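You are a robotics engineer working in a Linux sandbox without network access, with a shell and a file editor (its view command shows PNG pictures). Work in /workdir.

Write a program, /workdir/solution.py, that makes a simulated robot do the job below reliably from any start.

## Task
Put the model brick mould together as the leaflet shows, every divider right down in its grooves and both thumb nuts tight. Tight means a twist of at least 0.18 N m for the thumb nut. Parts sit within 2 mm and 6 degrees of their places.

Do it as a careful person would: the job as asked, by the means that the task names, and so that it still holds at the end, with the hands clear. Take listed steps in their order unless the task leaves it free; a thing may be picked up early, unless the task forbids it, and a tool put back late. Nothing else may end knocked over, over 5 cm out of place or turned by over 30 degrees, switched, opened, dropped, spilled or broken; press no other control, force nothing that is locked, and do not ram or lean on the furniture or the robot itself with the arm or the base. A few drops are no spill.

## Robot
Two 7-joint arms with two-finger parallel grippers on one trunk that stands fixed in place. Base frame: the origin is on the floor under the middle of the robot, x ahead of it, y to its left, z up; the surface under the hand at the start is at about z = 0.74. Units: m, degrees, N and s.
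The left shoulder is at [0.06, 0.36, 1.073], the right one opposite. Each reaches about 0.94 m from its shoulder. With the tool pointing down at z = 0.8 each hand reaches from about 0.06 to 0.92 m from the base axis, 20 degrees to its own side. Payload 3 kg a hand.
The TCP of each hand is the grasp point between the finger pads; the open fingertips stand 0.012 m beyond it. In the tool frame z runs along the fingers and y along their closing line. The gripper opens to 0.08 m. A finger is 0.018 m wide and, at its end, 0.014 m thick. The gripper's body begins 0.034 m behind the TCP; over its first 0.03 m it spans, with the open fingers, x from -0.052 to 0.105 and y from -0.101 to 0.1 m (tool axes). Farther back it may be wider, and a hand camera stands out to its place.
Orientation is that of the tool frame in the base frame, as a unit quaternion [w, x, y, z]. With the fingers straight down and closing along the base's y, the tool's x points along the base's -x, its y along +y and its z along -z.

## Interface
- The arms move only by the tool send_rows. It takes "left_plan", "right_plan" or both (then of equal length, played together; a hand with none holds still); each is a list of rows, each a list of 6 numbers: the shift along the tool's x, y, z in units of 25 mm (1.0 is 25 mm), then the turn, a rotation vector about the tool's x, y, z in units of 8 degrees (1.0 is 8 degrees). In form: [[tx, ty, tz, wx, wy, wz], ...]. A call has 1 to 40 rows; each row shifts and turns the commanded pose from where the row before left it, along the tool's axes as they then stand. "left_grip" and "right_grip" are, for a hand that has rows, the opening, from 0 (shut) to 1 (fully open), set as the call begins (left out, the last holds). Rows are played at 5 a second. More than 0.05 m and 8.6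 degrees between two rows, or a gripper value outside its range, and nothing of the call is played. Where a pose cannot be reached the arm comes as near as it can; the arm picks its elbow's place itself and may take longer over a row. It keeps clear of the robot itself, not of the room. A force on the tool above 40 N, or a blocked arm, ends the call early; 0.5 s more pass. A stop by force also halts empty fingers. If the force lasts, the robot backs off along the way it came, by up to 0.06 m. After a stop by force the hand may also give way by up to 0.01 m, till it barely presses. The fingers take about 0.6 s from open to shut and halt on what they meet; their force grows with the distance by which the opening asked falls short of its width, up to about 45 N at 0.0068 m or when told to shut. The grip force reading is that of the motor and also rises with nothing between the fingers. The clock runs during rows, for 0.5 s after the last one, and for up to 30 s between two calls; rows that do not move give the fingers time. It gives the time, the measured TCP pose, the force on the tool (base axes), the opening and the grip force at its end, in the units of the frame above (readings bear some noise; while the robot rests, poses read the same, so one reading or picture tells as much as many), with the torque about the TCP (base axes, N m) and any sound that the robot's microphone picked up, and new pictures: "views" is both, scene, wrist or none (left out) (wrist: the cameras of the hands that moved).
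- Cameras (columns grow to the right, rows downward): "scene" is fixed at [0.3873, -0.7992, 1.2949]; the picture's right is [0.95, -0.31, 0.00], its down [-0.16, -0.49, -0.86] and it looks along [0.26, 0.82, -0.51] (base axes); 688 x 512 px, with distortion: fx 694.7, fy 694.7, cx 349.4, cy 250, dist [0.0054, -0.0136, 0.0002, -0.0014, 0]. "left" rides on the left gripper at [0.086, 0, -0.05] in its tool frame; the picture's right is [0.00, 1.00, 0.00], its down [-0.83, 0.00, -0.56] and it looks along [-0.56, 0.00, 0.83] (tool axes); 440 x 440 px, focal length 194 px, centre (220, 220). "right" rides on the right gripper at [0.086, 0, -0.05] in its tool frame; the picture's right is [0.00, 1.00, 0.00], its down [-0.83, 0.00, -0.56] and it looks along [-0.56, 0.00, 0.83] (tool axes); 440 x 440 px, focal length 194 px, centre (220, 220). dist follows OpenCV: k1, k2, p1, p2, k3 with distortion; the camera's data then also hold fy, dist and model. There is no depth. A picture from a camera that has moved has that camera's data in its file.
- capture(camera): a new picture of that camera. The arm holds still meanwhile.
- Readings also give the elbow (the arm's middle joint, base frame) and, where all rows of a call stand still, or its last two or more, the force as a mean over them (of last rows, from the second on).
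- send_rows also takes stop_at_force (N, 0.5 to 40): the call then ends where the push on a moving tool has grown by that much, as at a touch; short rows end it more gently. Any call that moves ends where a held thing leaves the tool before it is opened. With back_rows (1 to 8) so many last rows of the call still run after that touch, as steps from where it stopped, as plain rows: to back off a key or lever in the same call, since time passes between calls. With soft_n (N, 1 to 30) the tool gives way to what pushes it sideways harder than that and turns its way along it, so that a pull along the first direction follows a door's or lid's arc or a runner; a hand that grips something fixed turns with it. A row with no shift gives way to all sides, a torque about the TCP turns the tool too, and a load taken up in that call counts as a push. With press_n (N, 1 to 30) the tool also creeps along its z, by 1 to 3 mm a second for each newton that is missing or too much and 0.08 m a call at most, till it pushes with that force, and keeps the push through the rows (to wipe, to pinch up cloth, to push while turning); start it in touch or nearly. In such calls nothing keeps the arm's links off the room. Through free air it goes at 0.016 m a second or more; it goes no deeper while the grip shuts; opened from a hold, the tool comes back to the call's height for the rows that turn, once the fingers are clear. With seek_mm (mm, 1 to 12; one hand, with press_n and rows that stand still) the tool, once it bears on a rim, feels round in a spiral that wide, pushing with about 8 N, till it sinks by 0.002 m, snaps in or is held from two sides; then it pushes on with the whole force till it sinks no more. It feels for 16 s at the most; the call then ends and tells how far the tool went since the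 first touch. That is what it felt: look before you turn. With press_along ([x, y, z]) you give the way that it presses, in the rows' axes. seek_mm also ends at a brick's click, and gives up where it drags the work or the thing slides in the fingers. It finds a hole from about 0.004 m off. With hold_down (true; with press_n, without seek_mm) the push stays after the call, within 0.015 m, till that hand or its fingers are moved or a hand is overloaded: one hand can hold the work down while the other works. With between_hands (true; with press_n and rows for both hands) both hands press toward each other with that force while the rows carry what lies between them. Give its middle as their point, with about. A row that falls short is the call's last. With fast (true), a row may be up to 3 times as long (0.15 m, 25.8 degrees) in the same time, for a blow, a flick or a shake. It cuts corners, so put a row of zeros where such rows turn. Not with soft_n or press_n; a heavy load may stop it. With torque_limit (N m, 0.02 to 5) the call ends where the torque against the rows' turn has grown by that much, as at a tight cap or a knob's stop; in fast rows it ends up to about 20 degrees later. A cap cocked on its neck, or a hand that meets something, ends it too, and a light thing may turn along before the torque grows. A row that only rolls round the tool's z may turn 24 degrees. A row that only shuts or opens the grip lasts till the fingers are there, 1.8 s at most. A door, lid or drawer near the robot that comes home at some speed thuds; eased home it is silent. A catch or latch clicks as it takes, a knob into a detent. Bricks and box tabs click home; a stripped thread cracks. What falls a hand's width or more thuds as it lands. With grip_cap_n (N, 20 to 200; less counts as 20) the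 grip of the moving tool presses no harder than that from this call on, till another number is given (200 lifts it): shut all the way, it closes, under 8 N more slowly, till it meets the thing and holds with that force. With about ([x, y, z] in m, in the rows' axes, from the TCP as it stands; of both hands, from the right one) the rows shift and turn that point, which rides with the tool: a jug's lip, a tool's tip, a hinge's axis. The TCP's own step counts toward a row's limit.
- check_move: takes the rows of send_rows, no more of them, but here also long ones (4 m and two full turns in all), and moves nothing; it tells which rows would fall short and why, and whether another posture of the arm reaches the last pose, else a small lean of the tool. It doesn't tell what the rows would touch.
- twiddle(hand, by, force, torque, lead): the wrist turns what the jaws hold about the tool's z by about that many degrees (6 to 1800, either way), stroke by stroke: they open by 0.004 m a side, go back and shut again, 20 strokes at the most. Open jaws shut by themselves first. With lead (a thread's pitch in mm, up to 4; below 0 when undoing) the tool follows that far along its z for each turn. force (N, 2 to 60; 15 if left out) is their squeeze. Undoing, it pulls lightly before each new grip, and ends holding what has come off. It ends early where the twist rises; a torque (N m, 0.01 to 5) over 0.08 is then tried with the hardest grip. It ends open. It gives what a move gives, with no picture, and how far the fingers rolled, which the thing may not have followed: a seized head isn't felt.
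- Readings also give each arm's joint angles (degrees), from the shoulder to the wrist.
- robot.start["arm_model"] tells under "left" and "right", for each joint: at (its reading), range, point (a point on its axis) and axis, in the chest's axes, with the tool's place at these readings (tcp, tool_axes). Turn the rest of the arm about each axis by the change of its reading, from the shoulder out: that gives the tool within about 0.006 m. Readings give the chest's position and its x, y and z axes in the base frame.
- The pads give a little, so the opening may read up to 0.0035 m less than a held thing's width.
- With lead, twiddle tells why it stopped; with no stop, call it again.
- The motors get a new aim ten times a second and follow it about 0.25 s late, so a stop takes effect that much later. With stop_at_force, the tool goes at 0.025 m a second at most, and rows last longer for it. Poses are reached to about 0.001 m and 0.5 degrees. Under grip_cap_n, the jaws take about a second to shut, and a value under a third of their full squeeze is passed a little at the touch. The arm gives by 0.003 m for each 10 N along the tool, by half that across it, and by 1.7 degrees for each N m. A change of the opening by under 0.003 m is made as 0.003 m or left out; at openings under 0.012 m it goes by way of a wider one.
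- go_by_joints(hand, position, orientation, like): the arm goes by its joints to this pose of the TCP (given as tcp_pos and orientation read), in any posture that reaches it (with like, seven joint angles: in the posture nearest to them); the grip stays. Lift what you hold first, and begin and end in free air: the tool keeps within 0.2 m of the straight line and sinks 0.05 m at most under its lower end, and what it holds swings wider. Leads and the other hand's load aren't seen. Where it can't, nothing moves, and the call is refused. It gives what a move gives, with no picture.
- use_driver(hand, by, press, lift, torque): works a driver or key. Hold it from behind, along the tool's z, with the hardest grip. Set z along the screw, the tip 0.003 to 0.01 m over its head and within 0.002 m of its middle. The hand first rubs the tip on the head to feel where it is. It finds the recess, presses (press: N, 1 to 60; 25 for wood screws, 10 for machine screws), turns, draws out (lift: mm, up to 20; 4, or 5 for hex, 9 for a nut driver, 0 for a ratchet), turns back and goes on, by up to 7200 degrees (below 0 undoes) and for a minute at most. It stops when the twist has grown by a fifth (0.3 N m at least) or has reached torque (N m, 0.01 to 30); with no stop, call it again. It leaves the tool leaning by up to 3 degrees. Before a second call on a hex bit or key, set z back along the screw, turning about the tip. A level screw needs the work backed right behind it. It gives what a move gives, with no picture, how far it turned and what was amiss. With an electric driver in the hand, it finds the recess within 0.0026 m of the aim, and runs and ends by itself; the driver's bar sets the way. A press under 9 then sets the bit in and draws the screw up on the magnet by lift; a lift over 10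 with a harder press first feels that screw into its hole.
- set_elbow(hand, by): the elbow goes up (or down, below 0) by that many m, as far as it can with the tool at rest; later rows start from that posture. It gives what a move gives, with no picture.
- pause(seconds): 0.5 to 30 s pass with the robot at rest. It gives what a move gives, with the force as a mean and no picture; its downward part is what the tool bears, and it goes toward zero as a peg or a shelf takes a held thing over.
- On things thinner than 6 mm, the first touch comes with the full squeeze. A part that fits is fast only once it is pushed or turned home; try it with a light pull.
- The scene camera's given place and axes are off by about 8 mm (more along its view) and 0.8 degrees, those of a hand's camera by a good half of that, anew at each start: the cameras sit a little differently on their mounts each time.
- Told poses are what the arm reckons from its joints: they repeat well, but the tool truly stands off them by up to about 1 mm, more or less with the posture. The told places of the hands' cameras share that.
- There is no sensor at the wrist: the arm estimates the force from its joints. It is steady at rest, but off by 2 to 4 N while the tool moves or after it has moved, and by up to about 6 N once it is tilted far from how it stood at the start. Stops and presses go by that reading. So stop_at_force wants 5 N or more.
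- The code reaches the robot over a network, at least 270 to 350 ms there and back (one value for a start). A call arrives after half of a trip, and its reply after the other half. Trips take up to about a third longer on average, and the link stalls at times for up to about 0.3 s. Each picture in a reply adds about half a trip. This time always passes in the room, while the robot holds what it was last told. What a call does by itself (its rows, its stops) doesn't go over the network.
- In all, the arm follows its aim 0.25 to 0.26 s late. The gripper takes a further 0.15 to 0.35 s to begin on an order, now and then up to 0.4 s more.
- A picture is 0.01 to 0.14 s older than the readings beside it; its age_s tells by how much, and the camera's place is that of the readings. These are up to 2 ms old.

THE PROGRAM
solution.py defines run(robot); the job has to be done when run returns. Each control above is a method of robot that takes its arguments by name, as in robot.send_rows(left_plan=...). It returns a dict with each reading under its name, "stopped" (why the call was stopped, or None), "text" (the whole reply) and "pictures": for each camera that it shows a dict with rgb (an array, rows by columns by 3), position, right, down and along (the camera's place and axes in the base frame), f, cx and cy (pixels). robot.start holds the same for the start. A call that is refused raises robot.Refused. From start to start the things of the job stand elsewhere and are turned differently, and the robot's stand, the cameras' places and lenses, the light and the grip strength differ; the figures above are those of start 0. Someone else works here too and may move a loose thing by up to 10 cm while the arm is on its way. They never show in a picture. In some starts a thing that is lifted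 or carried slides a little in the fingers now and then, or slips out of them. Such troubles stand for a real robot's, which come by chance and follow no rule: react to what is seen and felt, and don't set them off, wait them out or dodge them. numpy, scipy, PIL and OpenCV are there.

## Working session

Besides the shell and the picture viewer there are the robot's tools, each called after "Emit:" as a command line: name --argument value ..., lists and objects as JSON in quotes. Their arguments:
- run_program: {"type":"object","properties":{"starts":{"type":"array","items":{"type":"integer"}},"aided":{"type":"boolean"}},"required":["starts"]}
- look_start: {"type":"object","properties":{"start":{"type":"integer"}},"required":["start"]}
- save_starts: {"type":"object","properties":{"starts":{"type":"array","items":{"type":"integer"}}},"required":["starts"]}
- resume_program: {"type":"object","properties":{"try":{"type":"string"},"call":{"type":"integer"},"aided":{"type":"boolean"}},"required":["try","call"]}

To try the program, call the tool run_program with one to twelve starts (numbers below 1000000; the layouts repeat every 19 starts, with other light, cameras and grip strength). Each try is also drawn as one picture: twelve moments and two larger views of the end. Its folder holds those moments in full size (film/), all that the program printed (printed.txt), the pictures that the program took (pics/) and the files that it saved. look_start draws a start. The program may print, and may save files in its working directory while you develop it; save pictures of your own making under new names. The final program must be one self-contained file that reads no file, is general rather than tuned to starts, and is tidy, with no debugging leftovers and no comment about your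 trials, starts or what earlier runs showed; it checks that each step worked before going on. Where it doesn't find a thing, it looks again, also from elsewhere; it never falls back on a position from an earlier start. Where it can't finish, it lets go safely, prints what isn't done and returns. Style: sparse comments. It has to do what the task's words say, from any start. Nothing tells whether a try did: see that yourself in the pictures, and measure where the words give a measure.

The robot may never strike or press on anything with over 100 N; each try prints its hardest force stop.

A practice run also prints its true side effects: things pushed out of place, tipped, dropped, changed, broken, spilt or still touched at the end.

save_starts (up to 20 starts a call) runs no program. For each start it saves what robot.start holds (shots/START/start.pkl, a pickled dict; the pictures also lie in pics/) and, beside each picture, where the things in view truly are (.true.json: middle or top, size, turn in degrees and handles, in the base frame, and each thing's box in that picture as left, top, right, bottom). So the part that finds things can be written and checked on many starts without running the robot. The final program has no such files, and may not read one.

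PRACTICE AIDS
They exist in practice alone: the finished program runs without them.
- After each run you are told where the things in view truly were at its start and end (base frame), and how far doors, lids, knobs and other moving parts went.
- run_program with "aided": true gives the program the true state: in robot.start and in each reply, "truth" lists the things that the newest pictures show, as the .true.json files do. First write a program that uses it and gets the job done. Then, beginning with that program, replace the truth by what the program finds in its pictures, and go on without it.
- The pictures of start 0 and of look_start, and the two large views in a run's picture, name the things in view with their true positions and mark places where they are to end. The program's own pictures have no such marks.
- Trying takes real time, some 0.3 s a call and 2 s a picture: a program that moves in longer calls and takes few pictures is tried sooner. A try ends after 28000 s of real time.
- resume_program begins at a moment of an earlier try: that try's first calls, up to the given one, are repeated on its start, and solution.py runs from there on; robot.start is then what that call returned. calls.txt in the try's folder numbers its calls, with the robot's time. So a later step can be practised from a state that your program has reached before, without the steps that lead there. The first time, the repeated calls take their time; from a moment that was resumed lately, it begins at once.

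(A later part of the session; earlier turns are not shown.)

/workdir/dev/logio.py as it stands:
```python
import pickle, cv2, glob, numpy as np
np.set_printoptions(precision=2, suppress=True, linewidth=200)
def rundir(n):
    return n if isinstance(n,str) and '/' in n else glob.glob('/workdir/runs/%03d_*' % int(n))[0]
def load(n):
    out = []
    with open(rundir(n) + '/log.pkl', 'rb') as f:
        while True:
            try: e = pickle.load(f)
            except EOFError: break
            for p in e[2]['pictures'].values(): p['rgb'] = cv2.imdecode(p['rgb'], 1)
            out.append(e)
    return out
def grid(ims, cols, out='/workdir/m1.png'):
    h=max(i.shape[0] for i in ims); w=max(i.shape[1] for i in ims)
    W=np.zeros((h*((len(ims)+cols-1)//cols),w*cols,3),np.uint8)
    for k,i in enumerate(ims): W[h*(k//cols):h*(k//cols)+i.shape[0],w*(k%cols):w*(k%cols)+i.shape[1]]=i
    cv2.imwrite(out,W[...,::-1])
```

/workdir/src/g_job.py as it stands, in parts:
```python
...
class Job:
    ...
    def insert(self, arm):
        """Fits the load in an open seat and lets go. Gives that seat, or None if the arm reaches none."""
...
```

```bash
cd /workdir; for s in 19 22 26; do echo == $s; grep -v '^search' runs/010_start$s/dbg.txt | cut -c1-200 | head -75; done
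```

```text
== 19
setup right 0.8327238 [694.4  24.2 741.2] -115.56 [ 2.3 -5.6 -2.6  0.   0.3  0.1] [0.5 0.3 0.3 0.4]
board 0.8085952 [ 708.2 -261.6  739.9] 178.39 0.92
setup left 0.8487478 [695.8  22.5 740. ] -115.71 [-1.6  2.  -4.2 -0.2  0.5  0.3] [0.4 0.5 0.3 0.3]
board 0.7906716 [681.8 318.  740.1] -7.65 1.01
leaflet [876.    4.1 740. ] -2.00
found rail [ 813.9 -264.7  762.4] 0 hull 0.80 q 0.92
found rail [ 748.6 -262.8  762.4] 0 hull 0.79 q 0.90
found nut [ 655.4 -345.7  761.3] 0 hull 0.86 q 0.90
found nut [ 597.  -293.8  761.3] 0 hull 0.61 q 0.77
found bar [ 635.7 -169.1  752.3] 0 hull 0.81 q 0.92
found bar [ 634.  -229.4  752.1] 0 hull 0.76 q 0.86
found spine [ 883.9 -118.8  758.3] 52 hull 0.59 q 0.42
found spine [ 862.8 -113.9  775.5] 173 hull 0.60 q -0.05
found spine [ 848.1 -111.8  780.3] 140 hull 0.56 q 0.28
found divider [645.4 383.8 769.3] 0 hull 0.86 q 0.60
found divider [701.9 315.  769.6] 0 hull 0.83 q 0.66
found divider [580.6 392.5 769.2] 0 hull 0.81 q 0.60
found divider [564.7 273.4 769. ] 0 hull 0.61 q 0.53
found divider [629.5 264.1 769.1] 0 hull 0.51 q 0.53
found spine [776.9 304.7 764.4] 0 hull 0.72 q 0.70
== spine left direct 70.10
pick spine left 0 True q 0.94 [ 1.5  1.  -0.2  0.3 -0.  -0.2] hand [776.9 304.7 775.9 -97.6   0.1  -0. ] open 20 [ 0.  0. 26.]
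  near q 0.95 0.96 [ 0.2 -0.   0.5  0.2  0.   0.1] [0.2 0.  0.1 0.3 0.  0.1]
  shut left 2.0 3.60 rival 0.86
  load 0 [ 0.2  0.  -1.2  0.1 -0.9  0.3] q 0.33
  load 0 [ 1.4  0.1 -2.5 -0.8  3.7 -0.1] q 0.31
  plate [ 0.4 -0.2 -0.6 -0.   0.1 -0. ] q 0.51
  load 0 [ 0.2  0.  -0.5  0.1 -0.7  0.3] q 0.26
  load 0 [ 1.1  0.  -0.5  0.1  3.7  0. ] q 0.27
  plate [-0.6 -0.   0.2  0.  -0.   0. ] q 0.35
  stop left 129.40 [-0.6 -0.4  2.7] [1.2, 0.8, 0.7] 3.60 stopped in row 8 (left hand): the force on the tool changed by as much as was asked; the c
  load 0 [ 0.3  0.1 -0.3  0.1 -0.8  0.2] q 0.30
  load 0 [ 1.1  0.1 -0.5  0.   1.3  0.2] q 0.27
  plate [-0.2 -0.   0.1 -0.  -0.  -0. ] q 0.28
  depth [ 0.6 -0.3 -0.1] F [1.2, 0.8, 0.7]
judge spine 0 [-0.   1.3  2.7 -5.1 -0.   0.3] apart 4.1 q 0.04
!! the spine is not in its seat
found spine [857.   60.8 779.9] 77 hull 0.53 q -0.12
found spine [852.5  60.6 784.3] 74 hull 0.51 q -0.11
found spine [861.5   5.2 804.8] 4 hull 0.57 q -0.21
found spine [901.1 197.7 801.1] 84 hull 0.40 q 0.03
found spine [909.6 197.8 796.9] 85 hull 0.41 q 0.01
found spine [920.5 213.3 775.6] 11 hull 0.49 q -0.17
found spine [ 864.8 -122.1  761.5] 39 hull 0.56 q 0.29
found spine [ 842.7 -109.8  785.5] 40 hull 0.55 q 0.25
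found spine [ 818.3 -106.2  813. ] 135 hull 0.55 q 0.12
found spine [874.5  75.3 762.2] 98 hull 0.59 q 0.01
found spine [880.   78.9 782.8] 4 hull 0.56 q -0.15
found spine [856.3  38.2 772.9] 129 hull 0.53 q 0.17
found spine [257.8   6.5 743. ] 169 hull 0.42 q -0.43
found spine [384.9 231.5 754.3] 179 hull 0.42 q -0.49
found spine [937.6 605.  816.6] 84 hull 0.39 q -0.10
found spine [927.  608.3 785.7] 89 hull 0.40 q -0.31
found spine [922.  620.  812.2] 95 hull 0.39 q -0.27
!! a spine is not to be found
found spine [911.3 157.1 759.2] 91 hull 0.41 q -0.25
found spine [889.2 192.4 809.3] 94 hull 0.40 q 0.04
found spine [900.7 197.6 807. ] 97 hull 0.46 q 0.09
found spine [ 885.3 -125.5  750.2] 86 hull 0.60 q 0.47
found spine [ 813.7 -100.   817.8] 136 hull 0.56 q 0.18
found spine [865.1 -83.1 764.5] 130 hull 0.56 q 0.32
found spine [874.7  79.7 760.8] 101 hull 0.60 q -0.03
found spine [866.8  76.5 777.7] 69 hull 0.61 q 0.02
found spine [891.3 108.  797.7] 7 hull 0.55 q -0.34
found spine [250.4   9.3 751.7] 177 hull 0.40 q -0.46
found spine [383.6 242.8 751.9] 176 hull 0.40 q -0.48
!! a spine is not to be found
found spine [ 865.6 -114.9  763. ] 130 hull 0.60 q 0.32
found spine [ 817.3 -104.8  814.1] 137 hull 0.55 q 0.22
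found spine [ 837.6 -105.9  789.8] 36 hull 0.55 q 0.13
found spine [874.6  79.8 763.4] 93 hull 0.59 q -0.01
found spine [865.8  77.1 778.9] 66 hull 0.62 q 0.07
found spine [856.3  63.5 787.6] 62 hull 0.61 q -0.00
found spine [253.3   7.6 752.8] 165 hull 0.40 q -0.48
found spine [385.1 245.3 748.8] 167 hull 0.41 q -0.50
== 22
setup right 0.8378793 [660.2  74.  740.8] -110.40 [-4.6 -2.7  4.1 -0.2 -0.3  0.2] [0.4 0.3 0.3 0.3]
board 0.8328251 [ 714.8 -237.2  739.9] 178.88 0.92
setup left 0.8137424 [659.1  74.2 740. ] -110.35 [ 0.8  1.2 -2.5 -0.  -0.4 -0.4] [0.4 0.4 0.3 0.3]
board 0.7995559 [693.3 357.8 740.2] -178.78 1.01
leaflet [876.  64. 740.] 0.00
found rail [ 820.6 -239.   762.1] 0 hull 0.80 q 0.91
found rail [ 755.3 -237.6  762.3] 0 hull 0.77 q 0.91
found nut [ 603.6 -270.3  761.4] 0 hull 0.89 q 0.87
found nut [ 662.8 -321.6  761.5] 0 hull 0.87 q 0.85
found bar [ 640.4 -205.6  752.4] 0 hull 0.81 q 0.94
found bar [ 641.5 -145.3  752.6] 0 hull 0.80 q 0.91
found spine [871.8 -65.3 754.5] 139 hull 0.67 q 0.36
found divider [647.3 417.3 769.4] 0 hull 0.83 q 0.60
found divider [713.7 358.4 769.7] 0 hull 0.79 q 0.55
found divider [581.9 415.3 769.5] 0 hull 0.79 q 0.59
found divider [649.8 296.8 769.5] 0 hull 0.70 q 0.52
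found divider [584.5 295.1 769.8] 0 hull 0.63 q 0.52
== spine right stage 38.60
pick spine right 0 False q 0.37 [-0.5 -3.5 -1.4  1.1  0.3 -0.3] hand [864.3 -65.2 764.4  89.7 -30.4   0.4] open 14 [-0.  0.  2.]
  near q 0.62 0.19 [ -1.4  -2.2  -1.  -10.4   0.5  -0.2] [-2.1 -0.3  2.9  1.8 -0.9  0.2]
!! the spine has been moved
found spine [893.2 -60.3 742.3] 90 hull 0.71 q 0.55
found spine [893.3  55.4 743.2] 87 hull 0.68 q 0.53
found spine [893.2 -53.7 742.2] 90 hull 0.67 q 0.53
found spine [789.2 359.8 764.6] 0 hull 0.69 q 0.66
== spine left direct 146.10
pick spine left 0 True q 0.81 [ 2.   0.7  0.5 -0.1  0.1  0. ] hand [789.2 359.8 776.1 -88.7   0.3   0. ] open 20 [ 0.  0. 26.]
  near q 0.87 0.86 [-1.  -0.3 -0.2  0.  -0.  -0. ] [-0.4 -0.3  0.1 -0.  -0.1 -0.1]
  shut left 1.4 3.60 rival 0.87
  load 0 [-0.4  0.   0.6  0.  -0.4 -0. ] q 0.38
  load 0 [-1.   0.2  0.9 -0.5 -1.2 -0.1] q 0.42
  plate [-0.6 -0.2 -0.7 -0.   0.1  0.1] q 0.48
  load 0 [ 0.2  0.1  0.2  0.  -0.2 -0. ] q 0.26
  load 0 [-0.4  0.1 -0.7  0.  -0.2 -0.1] q 0.24
  plate [ 0.8 -0.2  0.5  0.  -0.  -0.1] q 0.29
  stop left 173.80 [ 1.3 -0.   8.1] [-0.2, -0.2, 1.5] 3.60 stopped in row 5 (left hand): the force on the tool changed by as much as was asked; the c
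  load 0 [-0.2  0.1 -0.9  0.1  0.1 -0. ] q 0.32
  load 0 [-0.6  0.  -0.7  0.3 -0.1 -0. ] q 0.34
  plate [-0.2  0.1 -0.2  0.   0.   0. ] q 0.28
  depth [-0.6 -0.2  6.8] F [-0.2, -0.2, 1.5]
  stop left 181.10 [ 0.5  0.8 -2.6] [-1.6, 1.4, 6.4] 3.60 None
  load 0 [-0.  -0.   0.8 -0.   0.3  0. ] q 0.23
  load 0 [-0.3  0.1 -1.  -0.5 -1.3 -0. ] q 0.26
  plate [-0.1  0.  -0.  -0.  -0.  -0. ] q 0.25
  depth [ 0.3 -0.1  2.5] F [-1.6, 1.4, 6.4]
  stop left 191.30 [ 2.1  1.1 -2.7] [-1.3, 1.9, -0.2] 3.60 stopped in row 3 (left hand): it sank and bears again, or is held from two sides; the comm
  load 0 [-0.1  0.1 -1.3  0.1 -0.6 -0. ] q 0.21
  load 0 [-0.5  0.3 -0.2 -0.9 -0.4 -0.1] q 0.17
  plate [-0.1  1.   0.2  0.   0.  -0.2] q 0.22
  depth [ 2.2 -0.8  2. ] F [-1.3, 1.9, -0.2]
  load 0 [-0.1  0.1 -0.3  0.1 -0.5 -0. ] q 0.34
  load 0 [-0.6 -0.  -1.1  0.4 -0.8  0. ] q 0.32
  plate [-2.3 -0.1 -0.3 -0.  -0.   0. ] q 0.27
  stop left 197.80 [ 1.6 -0.9  3.8] [-0.7, 1.1, 0.4] 3.60 stopped in row 7 (left hand): the force on the tool changed by as much as was asked; the c
  load 0 [ 0.   0.  -0.9  0.   0.1  0. ] q 0.23
  load 0 [-0.   0.  -1.3  0.1 -0.3 -0. ] q 0.25
  plate [ 0.1  0.2  0.1 -0.  -0.  -0.1] q 0.22
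  depth [-0.6 -0.6  1.9] F [-0.7, 1.1, 0.4]
  stop left 205.20 [ 0.  -0.2 -0.3] [-3.1, 0.8, 7.8] 3.60 None
  load 0 [ 0.   0.  -0.8  0.   0.4 -0.2] q 0.21
  load 0 [-0.4  0.3 -1.1 -0.8  0.3 -0.3] q 0.21
  plate [ 0.2 -0.   0.1 -0.  -0.   0. ] q 0.21
  depth [-0.5 -0.7  1.4] F [-3.1, 0.8, 7.8]
  stop left 211.20 [-2.1  1.   0.1] [0.8, -0.2, 0.6] 3.60 stopped in row 3 (left hand): it sank and bears again, or is held from two sides; the comm
  load 0 [ 0.2  0.  -0.   0.  -0.8 -0.1] q 0.26
  load 0 [-0.5  0.2 -0.4 -0.8  0.1 -0.1] q 0.26
  plate [ 0.2 -1.   0.2  0.   0.  -0.1] q 0.18
  depth [0.2 0.4 0.7] F [0.8, -0.2, 0.6]
judge spine 0 [-0.  -0.6 -0.4 -1.7 -0.   0. ] apart 1.1 q 0.11
== rail right direct 134.40
pick rail right 0 True q 0.83 [1.5 0.2 1.  0.  0.  0. ] hand [ 755.3 -237.6  776.3   88.9    0.     0. ] open 28 [ 0.   0.  28.5]
  near q 0.81 0.79 [ 0.8 -0.2  0.5 -0.   0.   0. ] [ 0.2 -0.1  0.3 -0.  -0.  -0. ]
  shut left 1.3 11.70 rival 0.97
  load 0 [ 0.2 -0.  -0.4 -0.1 -0.7  0.1] q 0.77
  plate [ 1.8  1.4 -0.3  0.1 -0.  -0.1] q 0.33
== 26
setup right 0.8578421 [665.  -27.8 741.1] -77.35 [-2.7  0.2  0.2  0.2 -0.1 -0.3] [0.3 0.2 0.4 0.4]
board 0.82262886 [ 714.2 -335.1  740. ] 178.82 0.99
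setup left 0.8121079 [665.6 -26.9 740.1] -77.30 [-1.1 -0.6  7.1  0.2  0.1 -0.1] [0.3 0.3 0.2 0.3]
board 0.7983037 [677.8 264.2 739.8] -2.80 1.03
leaflet [876. -32. 740.] 0.00
found rail [ 819.5 -337.3  762.9] 0 hull 0.81 q 0.90
found rail [ 754.4 -336.   762.9] 0 hull 0.78 q 0.90
found nut [ 661.9 -419.6  761.6] 0 hull 0.86 q 0.87
found nut [ 603.  -368.5  761.6] 0 hull 0.70 q 0.81
found bar [ 640.9 -243.5  752.5] 0 hull 0.74 q 0.79
found bar [ 639.7 -303.6  752.3] 0 hull 0.73 q 0.84
found spine [ 889.1 -163.1  750.6] 73 hull 0.51 q 0.53
found spine [ 858.6 -165.9  769.1] 139 hull 0.49 q 0.29
found spine [ 853.7 -147.8  791.8] 49 hull 0.51 q 0.07
found divider [636.  326.6 769.4] 0 hull 0.86 q 0.61
found divider [570.7 329.7 769.3] 0 hull 0.83 q 0.66
found divider [698.3 263.1 769.4] 0 hull 0.83 q 0.60
found divider [564.7 209.2 769.1] 0 hull 0.71 q 0.56
found divider [630.1 206.1 769.4] 0 hull 0.70 q 0.54
found spine [773.5 259.1 764.5] 0 hull 0.71 q 0.69
== spine left direct 71.00
pick spine left 0 True q 0.85 [ 0.9  0.9 -0.1  0.5 -0.  -0. ] hand [773.4 259.1 776.  -92.8   0.4   0. ] open 20 [ 0.  0. 26.]
  near q 0.85 0.80 [ 0.2 -0.5  0.6  0.3  0.1  0. ] [ 0.2 -0.3  0.3  0.3  0.1 -0.2]
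  shut left 1.0 3.60 rival 0.79
  load 0 [ 0.  -0.   1.8  0.1 -0.4 -0. ] q 0.51
  plate [ 0.1 -0.4 -0.4  0.   0.   0.2] q 0.43
  load 0 [ 0.1 -0.   0.6  0.   0.5 -0.1] q 0.51
  plate [-0.  -0.1  0.2  0.   0.   0. ] q 0.34
  stop left 130.80 [ 0.7 -0.2  5.9] [1.0, 1.2, -0.6] 3.60 stopped in row 6 (left hand): the force on the tool changed by as much as was asked; the c
  load 0 [ 0.1 -0.   0.4 -0.   0.   0.1] q 0.45
  plate [-0.2  0.1  0.2 -0.  -0.   0. ] q 0.28
  depth [ 0.6 -0.4  3.5] F [1.0, 1.2, -0.6]
  stop left 138.20 [ 0.1 -0.1 -0.1] [-0.2, 4.1, 6.6] 3.60 None
  load 0 [ 0.1 -0.   0.5  0.1 -0.4  0.1] q 0.43
  load 0 [ 0.2 -0.1 -0.   0.4 -1.1  0.1] q 0.42
  plate [-0.2  0.1 -0.1 -0.   0.  -0. ] q 0.30
  depth [ 0.2 -0.4  3.3] F [-0.2, 4.1, 6.6]
  stop left 145.80 [ 1.4 -0.6 -2.1] [0.0, 1.8, -0.3] 3.60 stopped in row 3 (left hand): it sank and bears again, or is held from two sides; the comm
  load 0 [ 0.1 -0.   0.3  0.2 -0.8  0.2] q 0.42
  load 0 [-0.1 -0.  -1.9  0.4 -2.4  0.2] q 0.44
  plate [ 0.3  1.1 -0.1  0.  -0.   0. ] q 0.29
  depth [ 0.1 -0.6  1.5] F [0.0, 1.8, -0.3]
  load 0 [ 0.1 -0.   0.3  0.1  0.2  0.1] q 0.51
  plate [ 0.1 -0.2  0.1  0.   0.   0. ] q 0.36
  stop left 151.90 [ 0.8 -0.9  5.8] [0.8, 0.5, -1.1] 3.60 stopped in row 5 (left hand): the force on the tool changed by as much as was asked; the c
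  load 0 [ 0.1 -0.   0.4  0.1 -0.2  0.1] q 0.43
  load 0 [ 0.3 -0.1  0.4  0.4 -0.2  0.1] q 0.43
  plate [ 0.1 -0.  -0.  -0.  -0.  -0. ] q 0.29
  depth [ 0.3 -0.4  3.4] F [0.8, 0.5, -1.1]
  stop left 159.30 [ 0.  -0.3 -1.9] [-1.9, 4.0, 6.6] 3.60 None
  load 0 [ 0.1 -0.   0.1  0.2 -0.4  0.1] q 0.40
  load 0 [ 0.1 -0.1 -0.5  0.5 -1.   0.1] q 0.42
  plate [ 0.   0.2  0.   0.   0.  -0. ] q 0.30
  depth [ 0.1 -0.4  1.6] F [-1.9, 4.0, 6.6]
  stop left 167.40 [-2.8 -0.8 -0.1] [1.0, 1.4, -0.7] 3.60 stopped in row 3 (left hand): it sank and bears again, or is held from two sides; the comm
  load 0 [ 0.3  0.   0.4 -0.   0.7 -0. ] q 0.41
  load 0 [ 0.4  0.   0.1 -0.1  0.9 -0. ] q 0.40
  plate [ 0.1 -1.7 -0.2 -0.1 -0.  -0.1] q 0.29
  depth [0.3 0.8 1.3] F [1.0, 1.4, -0.7]
  load 0 [ 0.1  0.   0.1 -0.  -0.1 -0. ] q 0.45
  plate [-0.1 -0.1  0.   0.  -0.  -0. ] q 0.30
  stop left 174.00 [ 0.5 -1.4  3.9] [0.5, 0.6, -0.4] 3.60 stopped in row 8 (left hand): the force on the tool changed by as much as was asked; the c
  load 0 [ 0.3 -0.   0.4 -0.   0.6  0. ] q 0.45
  load 0 [ 0.4  0.   0.3 -0.1  0.7 -0. ] q 0.44
  plate [-0.1 -0.  -0.1  0.   0.   0. ] q 0.29
  depth [ 0.2 -0.2  1.2] F [0.5, 0.6, -0.4]
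judge spine 0 [ 0.2  0.1  0.  -0.6  0.1 -0.1] apart 0.5 q 0.24
== rail right direct 38.70
pick rail right 0 True q 0.81 [ 0.7 -0.   0.3 -0.   0.  -0. ] hand [ 754.4 -336.   776.9   88.8   -0.     0. ] open 28 [ 0.   0.  28.5]
  near q 0.84 0.84 [-0.2  0.   0.3 -0.  -0.  -0. ] [ 0.4  0.   0.5 -0.  -0.  -0. ]
  shut left 1.5 11.80 rival 0.94
  load 0 [-0.1  0.1  0.7 -0.  -0.1 -0.1] q 0.90
  plate [ 1.4 -0.8 -0.3 -0.1 -0.  -0.2] q 0.35
  load 0 [-0.   0.1  0.4 -0.1  0.1 -0.1] q 0.77
  plate [ 0.2  0.1  0.7  0.  -0.   0.1] q 0.23
```

```bash
cd /workdir; for s in 22 26; do echo == $s; grep -v '^search' runs/010_start$s/dbg.txt | cut -c1-130 | tail -n +76 | head -60; done; grep -c . runs/010_start26/dbg.txt
```

```text
== 22
  load 0 [ 0.  -0.2 -1.2 -0.1  0.3 -0.1] q 0.74
  plate [-0.2 -0.1  0.3 -0.1  0.   0.2] q 0.25
  stop right 252.20 [0.6 1.3 6.5] [-0.7, -0.1, 1.4] 11.70 stopped in row 6 (right hand): the force on the tool changed by as much 
  load 0 [ 0.  -0.2 -1.2 -0.   0.1 -0.2] q 0.71
  plate [ 0.   0.1 -0.   0.   0.  -0. ] q 0.24
  depth [-0.7  0.4  4.9] F [-0.7, -0.1, 1.4]
  stop right 259.50 [-0.2 -0.4 -0.3] [-1.7, -0.6, 6.2] 11.70 None
  load 0 [-0.1 -0.1 -1.1 -0.  -0.2 -0.3] q 0.72
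  plate [ 0.2  0.   0.1 -0.  -0.   0. ] q 0.25
  depth [-0.4  0.4  4.5] F [-1.7, -0.6, 6.2]
  stop right 267.60 [-0.3 -1.1 -2.6] [-0.5, 0.0, -0.8] 11.70 stopped in row 3 (right hand): it sank and bears again, or is held fr
  load 0 [-0.1 -0.2 -1.1 -0.1  0.7 -0.1] q 0.74
  plate [ 0.1 -0.  -0.2  0.   0.  -0. ] q 0.21
  depth [1.  0.5 1.8] F [-0.5, 0.0, -0.8]
  load 0 [-0.2 -0.1 -0.7  0.   0.5 -0. ] q 0.77
  plate [-0.  0.  0.  0. -0. -0.] q 0.21
  stop right 273.70 [0.3 0.2 5.5] [-0.4, -1.0, 3.1] 11.70 stopped in row 5 (right hand): the force on the tool changed by as much 
  load 0 [-0.2 -0.1 -0.9 -0.   0.4 -0.1] q 0.75
  plate [-0.1  0.2  0.  -0.   0.   0.1] q 0.20
  depth [0.7 0.6 4. ] F [-0.4, -1.0, 3.1]
  stop right 281.10 [-0.5  0.5 -2.4] [-2.8, -3.9, 6.0] 11.70 None
  load 0 [ 0.  -0.2 -1.3 -0.1  0.9 -0.3] q 0.71
  plate [ 0.1 -0.2 -0.  -0.  -0.  -0. ] q 0.22
  depth [0.8 0.2 2.1] F [-2.8, -3.9, 6.0]
  stop right 298.90 [-3.7 -3.5 -0.3] [11.2, 3.4, 9.1] 11.80 None
  load 0 [ 0.3 -0.5 -2.3 -0.2  3.3  0.8] q 0.65
  plate [ 0.4 -1.6 -0.2 -0.  -0.1  1.2] q 0.17
  depth [ 4.5 -0.2  2.9] F [11.2, 3.4, 9.1]
  load 0 [ 0.2 -0.5 -2.5 -0.2  3.4  0.3] q 0.67
  plate [ 2.2 -2.3  0.4 -0.   0.   1.1] q 0.30
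  stop right 305.40 [-1.3 -0.6  4.6] [2.9, -2.6, 0.4] 11.70 stopped in row 6 (right hand): the force on the tool changed by as muc
  load 0 [ 0.2 -0.4 -2.3 -0.2  3.5  0. ] q 0.68
  plate [ 0.2 -0.5 -0.3 -0.   0.   0.1] q 0.24
  depth [ 2.  -0.2  3. ] F [2.9, -2.6, 0.4]
  stop right 313.00 [ 0.1  0.2 -0.4] [-0.1, -7.3, 5.7] 11.70 None
  load 0 [-0.1 -0.4 -2.1 -0.1  3.9  0. ] q 0.64
  plate [ 0.1  0.2  0.1 -0.  -0.  -0. ] q 0.30
  depth [ 1.7 -0.2  2.4] F [-0.1, -7.3, 5.7]
  stop right 327.90 [-3.7 -8.1 -0.5] [0.1, 0.9, 9.2] 11.70 None
  load 0 [ 0.1 -0.2 -1.9 -0.2  2.7  0.2] q 0.68
  plate [-0.7 -0.7 -0.5  0.  -0.1  0.6] q -0.16
!! the mould has been moved
  load 0 [ 0.1  0.1 -0.6 -0.   2.   0.3] q 0.80
  stop right 338.10 [-0.   2.5  5.9] [1.0, 1.7, 2.1] 11.70 stopped in row 14 (right hand): the force on the tool changed by as muc
down rail [470.  30. 740.] 0.00 [470.1  30.  767.9  90.3  -0.   -2. ] left 6.4
== rail right direct 341.60
pick rail right 0 True q 0.86 [-2.3  0.2  0.6 -0.   0.  -0.2] hand [470.   30.  768.5  90.    0.    0. ] open 28 [ 0.   0.  28.5]
  near q 0.86 0.85 [ 1.3 -0.   0.6 -0.   0.  -0. ] [ 0.1 -0.   0.3 -0.  -0.  -0. ]
  shut left 1.6 11.70 rival 0.97
  load 0 [-0.5  0.   0.1 -0.1 -0.3  0.1] q 0.86
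  plate [ 0.9 -1.9 -0.3  0.1 -0.   2.4] q 0.29
  load 0 [ 0.1  0.  -0.1 -0.1 -0.4  0.1] q 0.77
  plate [-1.7 -0.2  0.4 -0.  -0.   0.5] q 0.16
  stop right 366.00 [0.5 1.5 5. ] [-0.8, 1.1, 1.7] 11.70 stopped in row 7 (right hand): the force on the tool changed by as much a
  load 0 [ 0.2 -0.1 -0.6 -0.1 -0.5 -0.1] q 0.71
  plate [-0.5  0.1  0.1  0.   0.   0. ] q 0.16
  depth [-0.1  0.3  4.4] F [-0.8, 1.1, 1.7]
  stop right 373.30 [ 0.2  0.5 -0.2] [-1.3, 0.9, 5.8] 11.70 None
  load 0 [ 0.3 -0.1 -0.8 -0.1 -0.9 -0.2] q 0.71
  plate [ 0.2 -0.1 -0.4  0.   0.  -0. ] q 0.14
== 26
  stop right 216.80 [1.  1.  4.4] [0.0, -0.9, 0.2] 11.80 stopped in row 6 (right hand): the force on the tool changed by as much a
  load 0 [ 0.2  0.1  0.2  0.  -0.4 -0. ] q 0.64
  plate [-0.1  0.2 -0.2  0.   0.   0. ] q 0.20
  depth [-0.6  0.1  3.2] F [0.0, -0.9, 0.2]
  stop right 224.10 [ 0.   0.  -0.1] [-4.0, -1.8, 7.8] 11.80 None
  load 0 [-0.   0.1  0.4 -0.  -0.6 -0.1] q 0.61
  plate [ 0.3 -0.2  0.1 -0.  -0.  -0. ] q 0.20
  depth [-0.9  0.1  3. ] F [-4.0, -1.8, 7.8]
  stop right 235.00 [-1.2 -3.7 -2.5] [0.0, 0.5, 1.6] 11.80 stopped in row 3 (right hand): it sank and bears again, or is held from
  load 0 [ 0.1  0.1  0.2 -0.  -0.4 -0.4] q 0.59
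  plate [ 0.2 -0.9  0.1 -0.   0.  -0.2] q 0.19
  depth [ 2.5 -0.7  0.7] F [0.0, 0.5, 1.6]
  load 0 [-0.7  0.1 -0.2 -0.  -0.6 -0.3] q 0.74
  plate [ 0.4  0.1 -0.   0.  -0.  -0. ] q 0.20
  stop right 241.80 [ 1.  -0.4  2.4] [-1.1, -0.2, 1.6] 11.80 stopped in row 7 (right hand): the force on the tool changed by as mu
  load 0 [-0.1  0.1  0.3 -0.  -0.3 -0.3] q 0.60
  plate [ 0.2 -0.   0.1  0.  -0.   0. ] q 0.21
  depth [ 1.1 -0.1  0.5] F [-1.1, -0.2, 1.6]
judge rail 0 [ 0.5 -0.1  0.2  0.2  0.2  0.1] apart 0.9 q 0.63
== rail right direct 250.30
pick rail right 0 True q 0.86 [-1.4  0.   0.5 -0.  -0.   0. ] hand [ 819.5 -337.3  776.9  -91.2    0.    -0. ] open 28 [ 0.   0.  
  near q 0.86 0.82 [-0.2 -0.3  0.1 -0.   0.   0. ] [ 0.5 -0.2 -0.1 -0.   0.   0.1]
  shut left 1.6 11.80 rival 0.97
  load 0 [ 0.2  0.   1.1 -0.  -0.5  0.1] q 0.87
  plate [ 0.3 -0.4 -0.2  0.   0.1  0. ] q 0.36
  load 0 [ 0.2 -0.   0.8  0.  -0.1  0.1] q 0.63
  plate [-0.6 -0.3  0.4 -0.1  0.   0.1] q 0.22
  stop right 282.10 [ 5.   1.2 12.7] [-1.3, -0.2, 0.0] 11.80 stopped in row 5 (right hand): the force on the tool changed by as mu
  load 0 [ 0.2 -0.   0.9 -0.1 -0.1  0.1] q 0.73
  plate [-0.2  0.3 -0.1  0.  -0.  -0.1] q 0.30
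  depth [-0.3 -4.4 12. ] F [-1.3, -0.2, 0.0]
  stop right 289.50 [ 1.8  0.5 -5.4] [-0.8, 0.4, 5.7] 11.80 None
  load 0 [ 0.2  0.2 -2.2  0.2  1.8  0.1] q 0.57
  plate [ 0.   0.1  0.   0.  -0.  -0. ] q 0.36
  depth [-0.3 -5.6  9. ] F [-0.8, 0.4, 5.7]
  stop right 307.30 [ 3.  -0.4 -0.1] [-0.5, 0.6, 7.2] 11.80 None
  load 0 [ 0.2  0.   0.6 -0.  -0.5 -0.1] q 0.71
  plate [ 0.2 -0.1  0.  -0.  -0.  -0. ] q 0.27
  depth [-0.9 -8.7  6. ] F [-0.5, 0.6, 7.2]
  load 0 [ 0.2  0.   0.6 -0.1 -0.5 -0. ] q 0.66
  plate [-0.1  0.1  0.   0.   0.  -0. ] q 0.27
  stop right 313.90 [ 0.6 -0.3  3.8] [0.5, -2.0, 0.1] 11.80 stopped in row 7 (right hand): the force on the tool changed by as muc
  load 0 [ 0.2 -0.   0.7 -0.  -0.7  0. ] q 0.59
  plate [ 0.  -0.  -0.2 -0.  -0.  -0. ] q 0.23
  depth [-0.4  0.4  2.3] F [0.5, -2.0, 0.1]
  stop right 321.30 [ 0.8  0.5 -1.5] [-0.1, -4.3, 4.9] 11.80 None
  load 0 [ 0.3 -0.   0.6 -0.  -0.7 -0. ] q 0.60
  plate [-0.  -0.1 -0.  -0.   0.   0. ] q 0.27
  depth [-0.4 -0.4  1. ] F [-0.1, -4.3, 4.9]
judge rail 0 [ 0.1 -0.3  0.1 -0.1 -0.1  0. ] apart 0.4 q 0.62
== divider left direct 189.70
pick divider left 0 True q 0.59 [-0.2  0.7  0.5  0.3 -0.  -0. ] hand [630.1 206.1 787.9  -2.8  -0.    0. ] open 36 [ 0.  0. 38.]
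  near q 0.57 0.59 [ 0.1 -0.1  0.2 -0.4  0.  -0. ] [ 0.1  0.   0.4 -0.1 -0.  -0. ]
  shut left 1.9 19.10 rival 0.23
  load 0 [-0.1 -0.1  0.1  0.2 -0.3 -0.1] q 0.67
  plate [-1.8  1.  -0.2 -0.1 -0.   0. ] q 0.51
  load 0 [-0.  -0.1  0.1  0.2 -0.3 -0.2] q 0.61
  plate [-0.5  0.1  0.3  0.1  0.  -0. ] q 0.45
  load 0 [ 0.   0.1  0.1 -0.1 -0.2 -0.2] q 0.09
  load 0 [ 0.1  0.2  0.  -0.2 -0.2 -0.5] q 0.08
361
```

View /workdir/runs/010_start26/film.png

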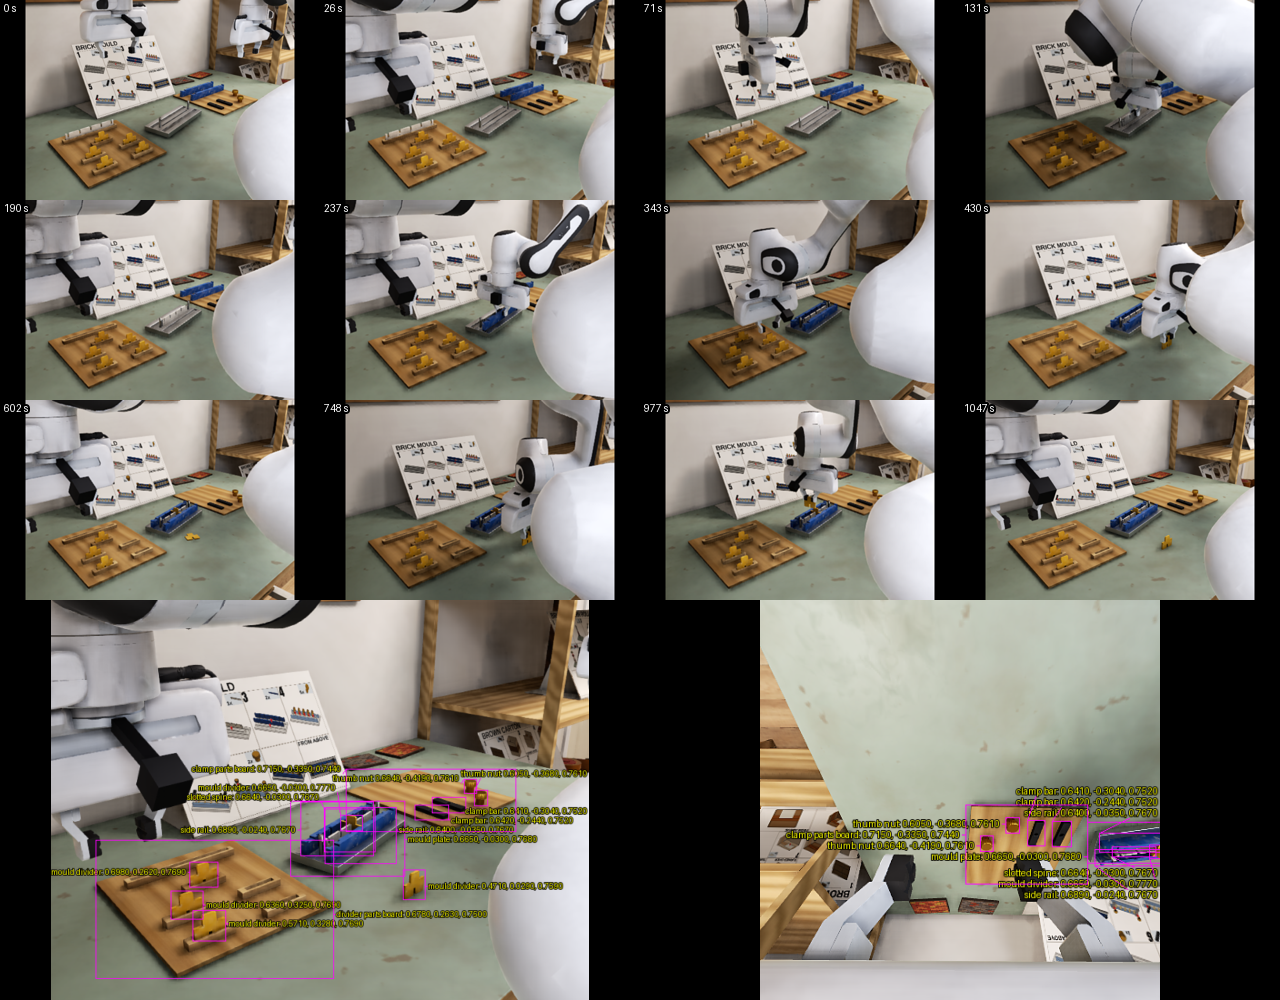

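```bash
cd /workdir; export OMP_NUM_THREADS=1 OPENBLAS_NUM_THREADS=1; sed -n 1,200p dev/e5.py | grep -n -A28 'def place\|def insert' | head -70; python3 - <<'E'
import sys; sys.path.insert(0,'dev')
from logio import *
L=load('/workdir/runs/010_start26')
for i,(n,k,r) in enumerate(L):
    if 'stop_at_force' in k or 'press_n' in k:
        h='left' if 'left_plan' in k else 'right'
        if i<130: print(i,{a:b for a,b in k.items() if 'plan' not in a},len(k[h+'_plan']),np.array(r[h+'_tcp_pos'])*1000,r[h+'_ft_force'],r['stopped'], [ (a,b) for a,b in r.items() if not a.startswith(('left_','right_','chest','text','pictures','stopped'))])
E
```

```text
40 {'stop_at_force': 7} 9 [773.6 259.6 773.8] [1.4, -0.6, -0.6] None [('time', 116.0), ("left joints allow a turn about the tool's z of", [150.0, -220.0])]
48 {'stop_at_force': 7} 8 [666.1 -27.3 781. ] [1.0, 1.2, -0.6] stopped in row 6 (left hand): the force on the tool changed by as much as was asked; the commanded pose now lies on the row's line, as far along as the tool got [('time', 130.8), ("left joints allow a turn about the tool's z of", [190.0, -180.0])]
50 {'press_n': 7, 'press_along': [0.017181192483953254, -0.0008779587359394117, 0.999852006955673]} 29 [666.2 -27.4 780.9] [-0.2, 4.1, 6.6] None [('time', 138.2), ("left joints allow a turn about the tool's z of", [190.0, -180.0])]
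52 {'press_n': 12, 'seek_mm': 3, 'press_along': [0.011879647051644852, -0.004349335245920497, 0.9999199754324576]} 3 [667.6 -28.  778.8] [0.0, 1.8, -0.3] stopped in row 3 (left hand): it sank and bears again, or is held from two sides; the commanded pose is now the measured one [('time', 145.8), ("left joints allow a turn about the tool's z of", [190.0, -180.0]), ('the left tool went since the first touch', [0.0014, -0.0005, -0.002])]
57 {'stop_at_force': 7} 8 [667.3 -27.7 780.8] [0.8, 0.5, -1.1] stopped in row 5 (left hand): the force on the tool changed by as much as was asked; the commanded pose now lies on the row's line, as far along as the tool got [('time', 151.9), ("left joints allow a turn about the tool's z of", [190.0, -180.0])]
59 {'press_n': 7, 'press_along': [0.005620106782028859, 0.0006440122362324887, 0.9999839996959943]} 29 [667.3 -28.  778.9] [-1.9, 4.0, 6.6] None [('time', 159.3), ("left joints allow a turn about the tool's z of", [190.0, -180.0])]
61 {'press_n': 12, 'seek_mm': 3, 'press_along': [0.0022032877527763325, -0.006861553427730467, 0.9999740319666494]} 3 [664.5 -28.8 778.8] [1.0, 1.4, -0.7] stopped in row 3 (left hand): it sank and bears again, or is held from two sides; the commanded pose is now the measured one [('time', 167.4), ("left joints allow a turn about the tool's z of", [190.0, -180.0]), ('the left tool went since the first touch', [-0.003, -0.0008, 0.0])]
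66 {'stop_at_force': 7} 8 [665.5 -28.7 778.6] [0.5, 0.6, -0.4] stopped in row 8 (left hand): the force on the tool changed by as much as was asked; the commanded pose now lies on the row's line, as far along as the tool got [('time', 174.0), ("left joints allow a turn about the tool's z of", [190.0, -180.0])]
79 {'stop_at_force': 7} 9 [ 755.2 -336.9  775.6] [-0.1, 0.4, 0.8] None [('time', 201.9), ("right joints allow a turn about the tool's z of", [230.0, -150.0])]
87 {'stop_at_force': 7} 8 [641.2 -33.4 783.2] [0.0, -0.9, 0.2] stopped in row 6 (right hand): the force on the tool changed by as much as was asked; the commanded pose now lies on the row's line, as far along as the tool got [('time', 216.8), ("right joints allow a turn about the tool's z of", [220.0, -170.0])]
89 {'press_n': 7, 'press_along': [0.011247096918155355, 0.0012567930364059728, 0.9999359595905015]} 29 [641.2 -33.4 783.1] [-4.0, -1.8, 7.8] None [('time', 224.1), ("right joints allow a turn about the tool's z of", [220.0, -170.0])]
91 {'press_n': 12, 'seek_mm': 3, 'press_along': [0.008127762012722148, 0.003743575114234093, 0.999959961763484]} 3 [640.  -37.1 780.6] [0.0, 0.5, 1.6] stopped in row 3 (right hand): it sank and bears again, or is held from two sides; the commanded pose is now the measured one [('time', 235.0), ("right joints allow a turn about the tool's z of", [220.0, -170.0]), ('the right tool went since the first touch', [-0.0012, -0.0036, -0.0025])]
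96 {'stop_at_force': 7} 8 [640.6 -36.3 780.6] [-1.1, -0.2, 1.6] stopped in row 7 (right hand): the force on the tool changed by as much as was asked; the commanded pose now lies on the row's line, as far along as the tool got [('time', 241.8), ("right joints allow a turn about the tool's z of", [220.0, -170.0])]
108 {'stop_at_force': 7} 9 [ 820.3 -336.8  775.1] [0.7, -0.5, 0.3] None [('time', 264.2), ("right joints allow a turn about the tool's z of", [40.0, -320.0])]
116 {'stop_at_force': 7} 8 [692.5 -23.1 792. ] [-1.3, -0.2, 0.0] stopped in row 5 (right hand): the force on the tool changed by as much as was asked; the commanded pose now lies on the row's line, as far along as the tool got [('time', 282.1), ("right joints allow a turn about the tool's z of", [210.0, -160.0])]
118 {'press_n': 7, 'press_along': [-0.005003411871314005, 0.006549993655817614, 0.999966031149436]} 29 [694.3 -22.6 786.6] [-0.8, 0.4, 5.7] None [('time', 289.5), ("right joints allow a turn about the tool's z of", [210.0, -160.0])]
120 {'press_n': 12, 'seek_mm': 3, 'press_along': [-0.0021753713176891885, 0.006874013410124478, 0.9999740075118294]} 3 [697.3 -23.  786.5] [-0.5, 0.6, 7.2] None [('time', 307.3), ("right joints allow a turn about the tool's z of", [210.0, -160.0]), ('the right tool went since the first touch', [0.003, -0.0002, -0.0002])]
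125 {'stop_at_force': 7} 8 [688.4 -24.6 782.9] [0.5, -2.0, 0.1] stopped in row 7 (right hand): the force on the tool changed by as much as was asked; the commanded pose now lies on the row's line, as far along as the tool got [('time', 313.9), ("right joints allow a turn about the tool's z of", [210.0, -160.0])]
127 {'press_n': 7, 'press_along': [-0.004053814639575841, 0.010940294817423195, 0.9999319359517306]} 29 [689.2 -24.1 781.4] [-0.1, -4.3, 4.9] None [('time', 321.3), ("right joints allow a turn about the tool's z of", [210.0, -160.0])]
```

```bash
cd /workdir; cat dev/e5.py; ls runs; 
```

```text
np.set_printoptions(precision=2, suppress=True, linewidth=200)
def dbg(*a):
    with open('dbg.txt','a') as f: print(*a,file=f)
def tpose(t): return upright(t['centre'][0]*1000,t['centre'][1]*1000,t['foot_top_z'][0]*1000,t['yaw']+(90 if 'bar' in t['name'] else 0))
SPH=Shape([box(184,14,0,10)])
def run(robot):
    robot=Recorder(robot)
    L,R=Arm(robot,'left'),Arm(robot,'right')
    T=robot.start['truth']
    g=lambda n:sorted([tpose(t) for t in T if t['name']==n],key=lambda P:P[0,3])
    P=g('mould plate')[0]
    home={L:upright(480,400,980,0)@DOWN,R:upright(480,-400,980,0)@DOWN}
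    L.go(home[L]);R.go(home[R])
    def see(a,p,yaw,dist,pitch,gap=80):
        V=viewpoint(p,yaw,dist,pitch)
        while a.slack(V)<12:
            d=V[:3,3]-a.shoulder; d[2]=0; V[:3,3]-=d/norm(d)*5
        low=min(apply(V,[[105,100,-34],[105,-100,-34],[0,0,12],[-52,0,-34]])[:,2])
        if low<815: V[2,3]+=815-low
        if not a.go(V,grip=gap): dbg('stop',a.reply['stopped'])
        return a.look()
    for a in (R,L):
        sg=-a.side
        vs=[see(a,P[:3,3]+[off[0],off[1]*sg,16],yaw*sg,dist,pitch,gap) for off,yaw,dist,pitch,gap in [((-20,0),0,190,0,80),((-20,-40),-45,190,-10,40),((0,-40),30,150,-25,80),((0,-40),90,170,-25,80)]]
        rough_mount(vs[:1]); a.plate=calibrate(vs,P); dbg(a.name,a.plate[:3,3],heading(a.plate)); a.go(home[a])
    built=[]
    def high(T,z=865): return shift(z=z-T[2,3])@T
    def do(a,name,S,X,Q,Gs,width,entry,holder=None,close=0):
        dbg('==',name,a.name)
        best=max(((min(a.slack(X@G),a.slack(a.plate@Q@s@G),40)-0.02*abs(a.posture(X@G)[3]-a.posture(a.plate@Q@s@G)[3])-slant(G@DOWN)*.5,i,j) for i,G in enumerate(Gs) for j,s in enumerate([np.eye(4)]+([turn('z',180)] if S is not RAIL else []))))
        G=Gs[best[1]]; Q=Q@turn('z',180*best[2]); dbg('slack',best)
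        yaw=a.posture(X@G)[3]; a.go(high(a.aim,max(a.aim[2,3],865)))
        c=apply(X,S.middle); v1=see(a,c,yaw+(50 if yaw*a.side>0 else -50)*-a.side,130,-5)
        op=min(80,width+24)
        a.go(high(X@G,840),X@G@shift(z=-35),grip=op); v2=a.look()
        oth=[(holder,X)] if holder else []
        X,q=fit([v1,v2],S,X,oth,[5,5,1.5,.2,.2,4]); dbg('pick',X[:3,3],heading(X),'%.2f'%q)
        ok=a.go(X@G@shift(z=-20),X@G,step=8); a.grip(close); dbg(ok,'gap',a.gap,a.reply[a.name+'_grip_force'],a.force)
        Hd=inv(G)
        ok=a.go(shift(z=20)@a.aim,step=6) and a.go(high(a.aim)); dbg('lift',ok,a.gap,a.force); v=a.look()
        sig=[3,.3,3,.5,3,.5] if abs(G[0,0])>.7 else [.3,3,3,3,.5,.5]
        H1,q=fit([v],S,Hd,[],sig,held=True); dbg('held',untwist(inv(Hd)@H1),'%.2f'%q); Hd=H1
        ok=a.go(high(a.plate@Q@inv(Hd)),shift(z=entry+5)@a.plate@Q@inv(Hd),step=25); dbg('carry',ok,a.gap,a.reply['stopped']); v=a.look()
        ctx=[(s,a.plate@t) for s,t in built]
        P2,q=fit([v],PLATE,a.plate,ctx+[(S,v.hand@Hd)],[2,2,.5,.05,.05,1],(3,2,2,2)); dbg('plate',untwist(inv(a.plate)@P2),'%.2f'%q); a.plate=P2
        H2,q=fit([v],S,inv(G),[],sig,held=True); dbg('held',untwist(G@H2),'%.2f'%q); Hd=H2
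        goal=a.plate@Q@inv(Hd)
        a.go(shift(z=entry+1.5)@goal,step=3); f0=a.force.copy()
        for z in list(np.arange(entry-1,-0.1,-max(1.5,entry/6)))+[0,-1,-2]:
            ok=a.go(shift(z=z)@goal,step=1,stop_at_force=8)
            dbg('  z %.1f'%z,ok,'at',apply(inv(a.plate@Q),apply(a.pose,Hd[:3,3])),'F',(a.force-f0)@a.plate[:3,:3],a.reply['text'][:0] if ok else a.reply['stopped'])
            if not ok or (a.force-f0)[2]>12: break
        if S is NUT:
            for k in range(3):
                r=a.read(robot.twiddle(hand=a.name,by=1800,lead=1.25,torque=0.3)); dbg(r['text'][:500].replace('\n','|'),'at',apply(inv(a.plate@Q),apply(a.pose,Hd[:3,3])))
                if r['stopped']: break
            a.aim=a.pose; a.grip(40)
        else:
            a.look(False); a.grip(min(80,a.gap+(4 if S is RAIL else 10))); dbg('open',a.gap,a.force-f0)
        a.go(shift(z=25)@a.aim,step=8); v=a.look(); a.go(high(a.aim))
        built.append((S,Q))
        F,q=fit([v],S,a.plate@Q,ctx+[(PLATE,a.plate)],[2,2,2,1,1,1],(3,2,2,2)); dbg('end',untwist(inv(a.plate@Q)@F),'%.2f'%q)
    def fam(z,yaws,rolls=(0,)): return [turn('z',y)@shift(z=z)@turn('x',r)@DOWN for y in yaws for r in rolls]
    do(L,'spine',SPINE,g('slotted spine')[0],shift(z=12),fam(27,(0,180)),4,4,SPH); L.go(home[L])
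    for X,Q in zip(g('side rail'),(shift(0,-25,12),shift(0,25,12)@turn('z',180))):
        do(R,'rail',RAIL,X,Q,fam(31,(0,180),(0,-8,8) if X[0,3]<780 else (-10,10)),12,4)
    R.go(home[R])
    for X,x in zip(g('mould divider'),SLOTS): do(L,'divider',DIVIDER,X,shift(x,0,16)@turn('z',90),fam(39,(90,-90)),20,25,HOLDER)
    L.go(home[L])
    for X,x in zip(g('clamp bar'),STUDS): do(R,'bar',BAR,X,shift(x,0,37)@turn('z',90),fam(13.5,(90,-90)),74,18)
    for X,x in zip(g('thumb nut'),STUDS): do(R,'nut',NUT,X,shift(x,0,46),fam(26,(90,)),26,9)
    R.go(home[R])
002_start1
003_start4
004_start4
005_start0
005_start11
005_start13
005_start17
005_start2
005_start4
006_start12
006_start7
007_start7
008_start0
008_start10
008_start12
008_start14
008_start15
008_start16
008_start18
008_start3
008_start5
008_start6
008_start7
008_start9
009_start4
010_start19
010_start22
010_start26
```

```bash
cd /workdir; export OMP_NUM_THREADS=1 OPENBLAS_NUM_THREADS=1; python3 - <<'E'
import sys; sys.path.insert(0,'dev')
from logio import *
L=load('/workdir/runs/010_start26')
ims=[]
caps=[(i,r) for i,(n,k,r) in enumerate(L) if n=='capture']
for i,r in caps:
    if i in (46,49,88,92,117,121):
        p=list(r['pictures'].values())[0]['rgb']; ims.append(p)
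print([i for i,_ in caps][:80])
grid(ims,3)
E
```

```text
[3, 5, 7, 9, 11, 13, 15, 17, 20, 22, 24, 26, 28, 30, 32, 34, 36, 38, 44, 46, 49, 51, 53, 55, 58, 60, 62, 64, 67, 70, 72, 75, 77, 83, 85, 88, 90, 92, 94, 97, 100, 102, 104, 106, 112, 114, 117, 119, 121, 123, 126, 128, 131, 133, 136, 138, 144, 146, 149, 151, 157, 159, 165, 167, 170, 172, 178, 180, 186, 188, 191, 193, 199, 201, 207, 209, 212, 215, 217, 219]
```

View /workdir/m1.png

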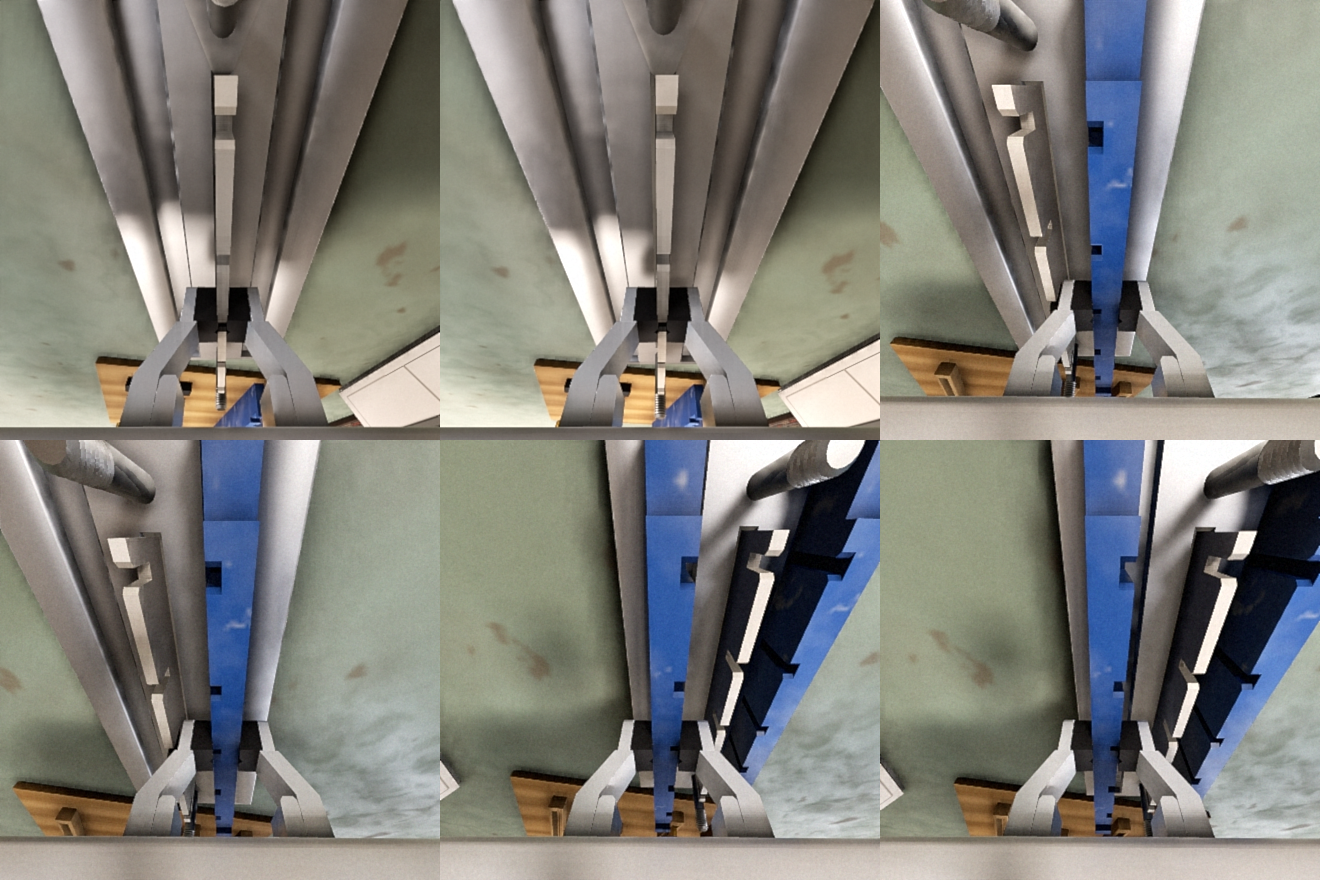

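```bash
cd /workdir; head -48 runs/006_start7/dbg.txt | cut -c1-150
```

```text
head: cannot open 'runs/006_start7/dbg.txt' for reading: No such file or directory
```

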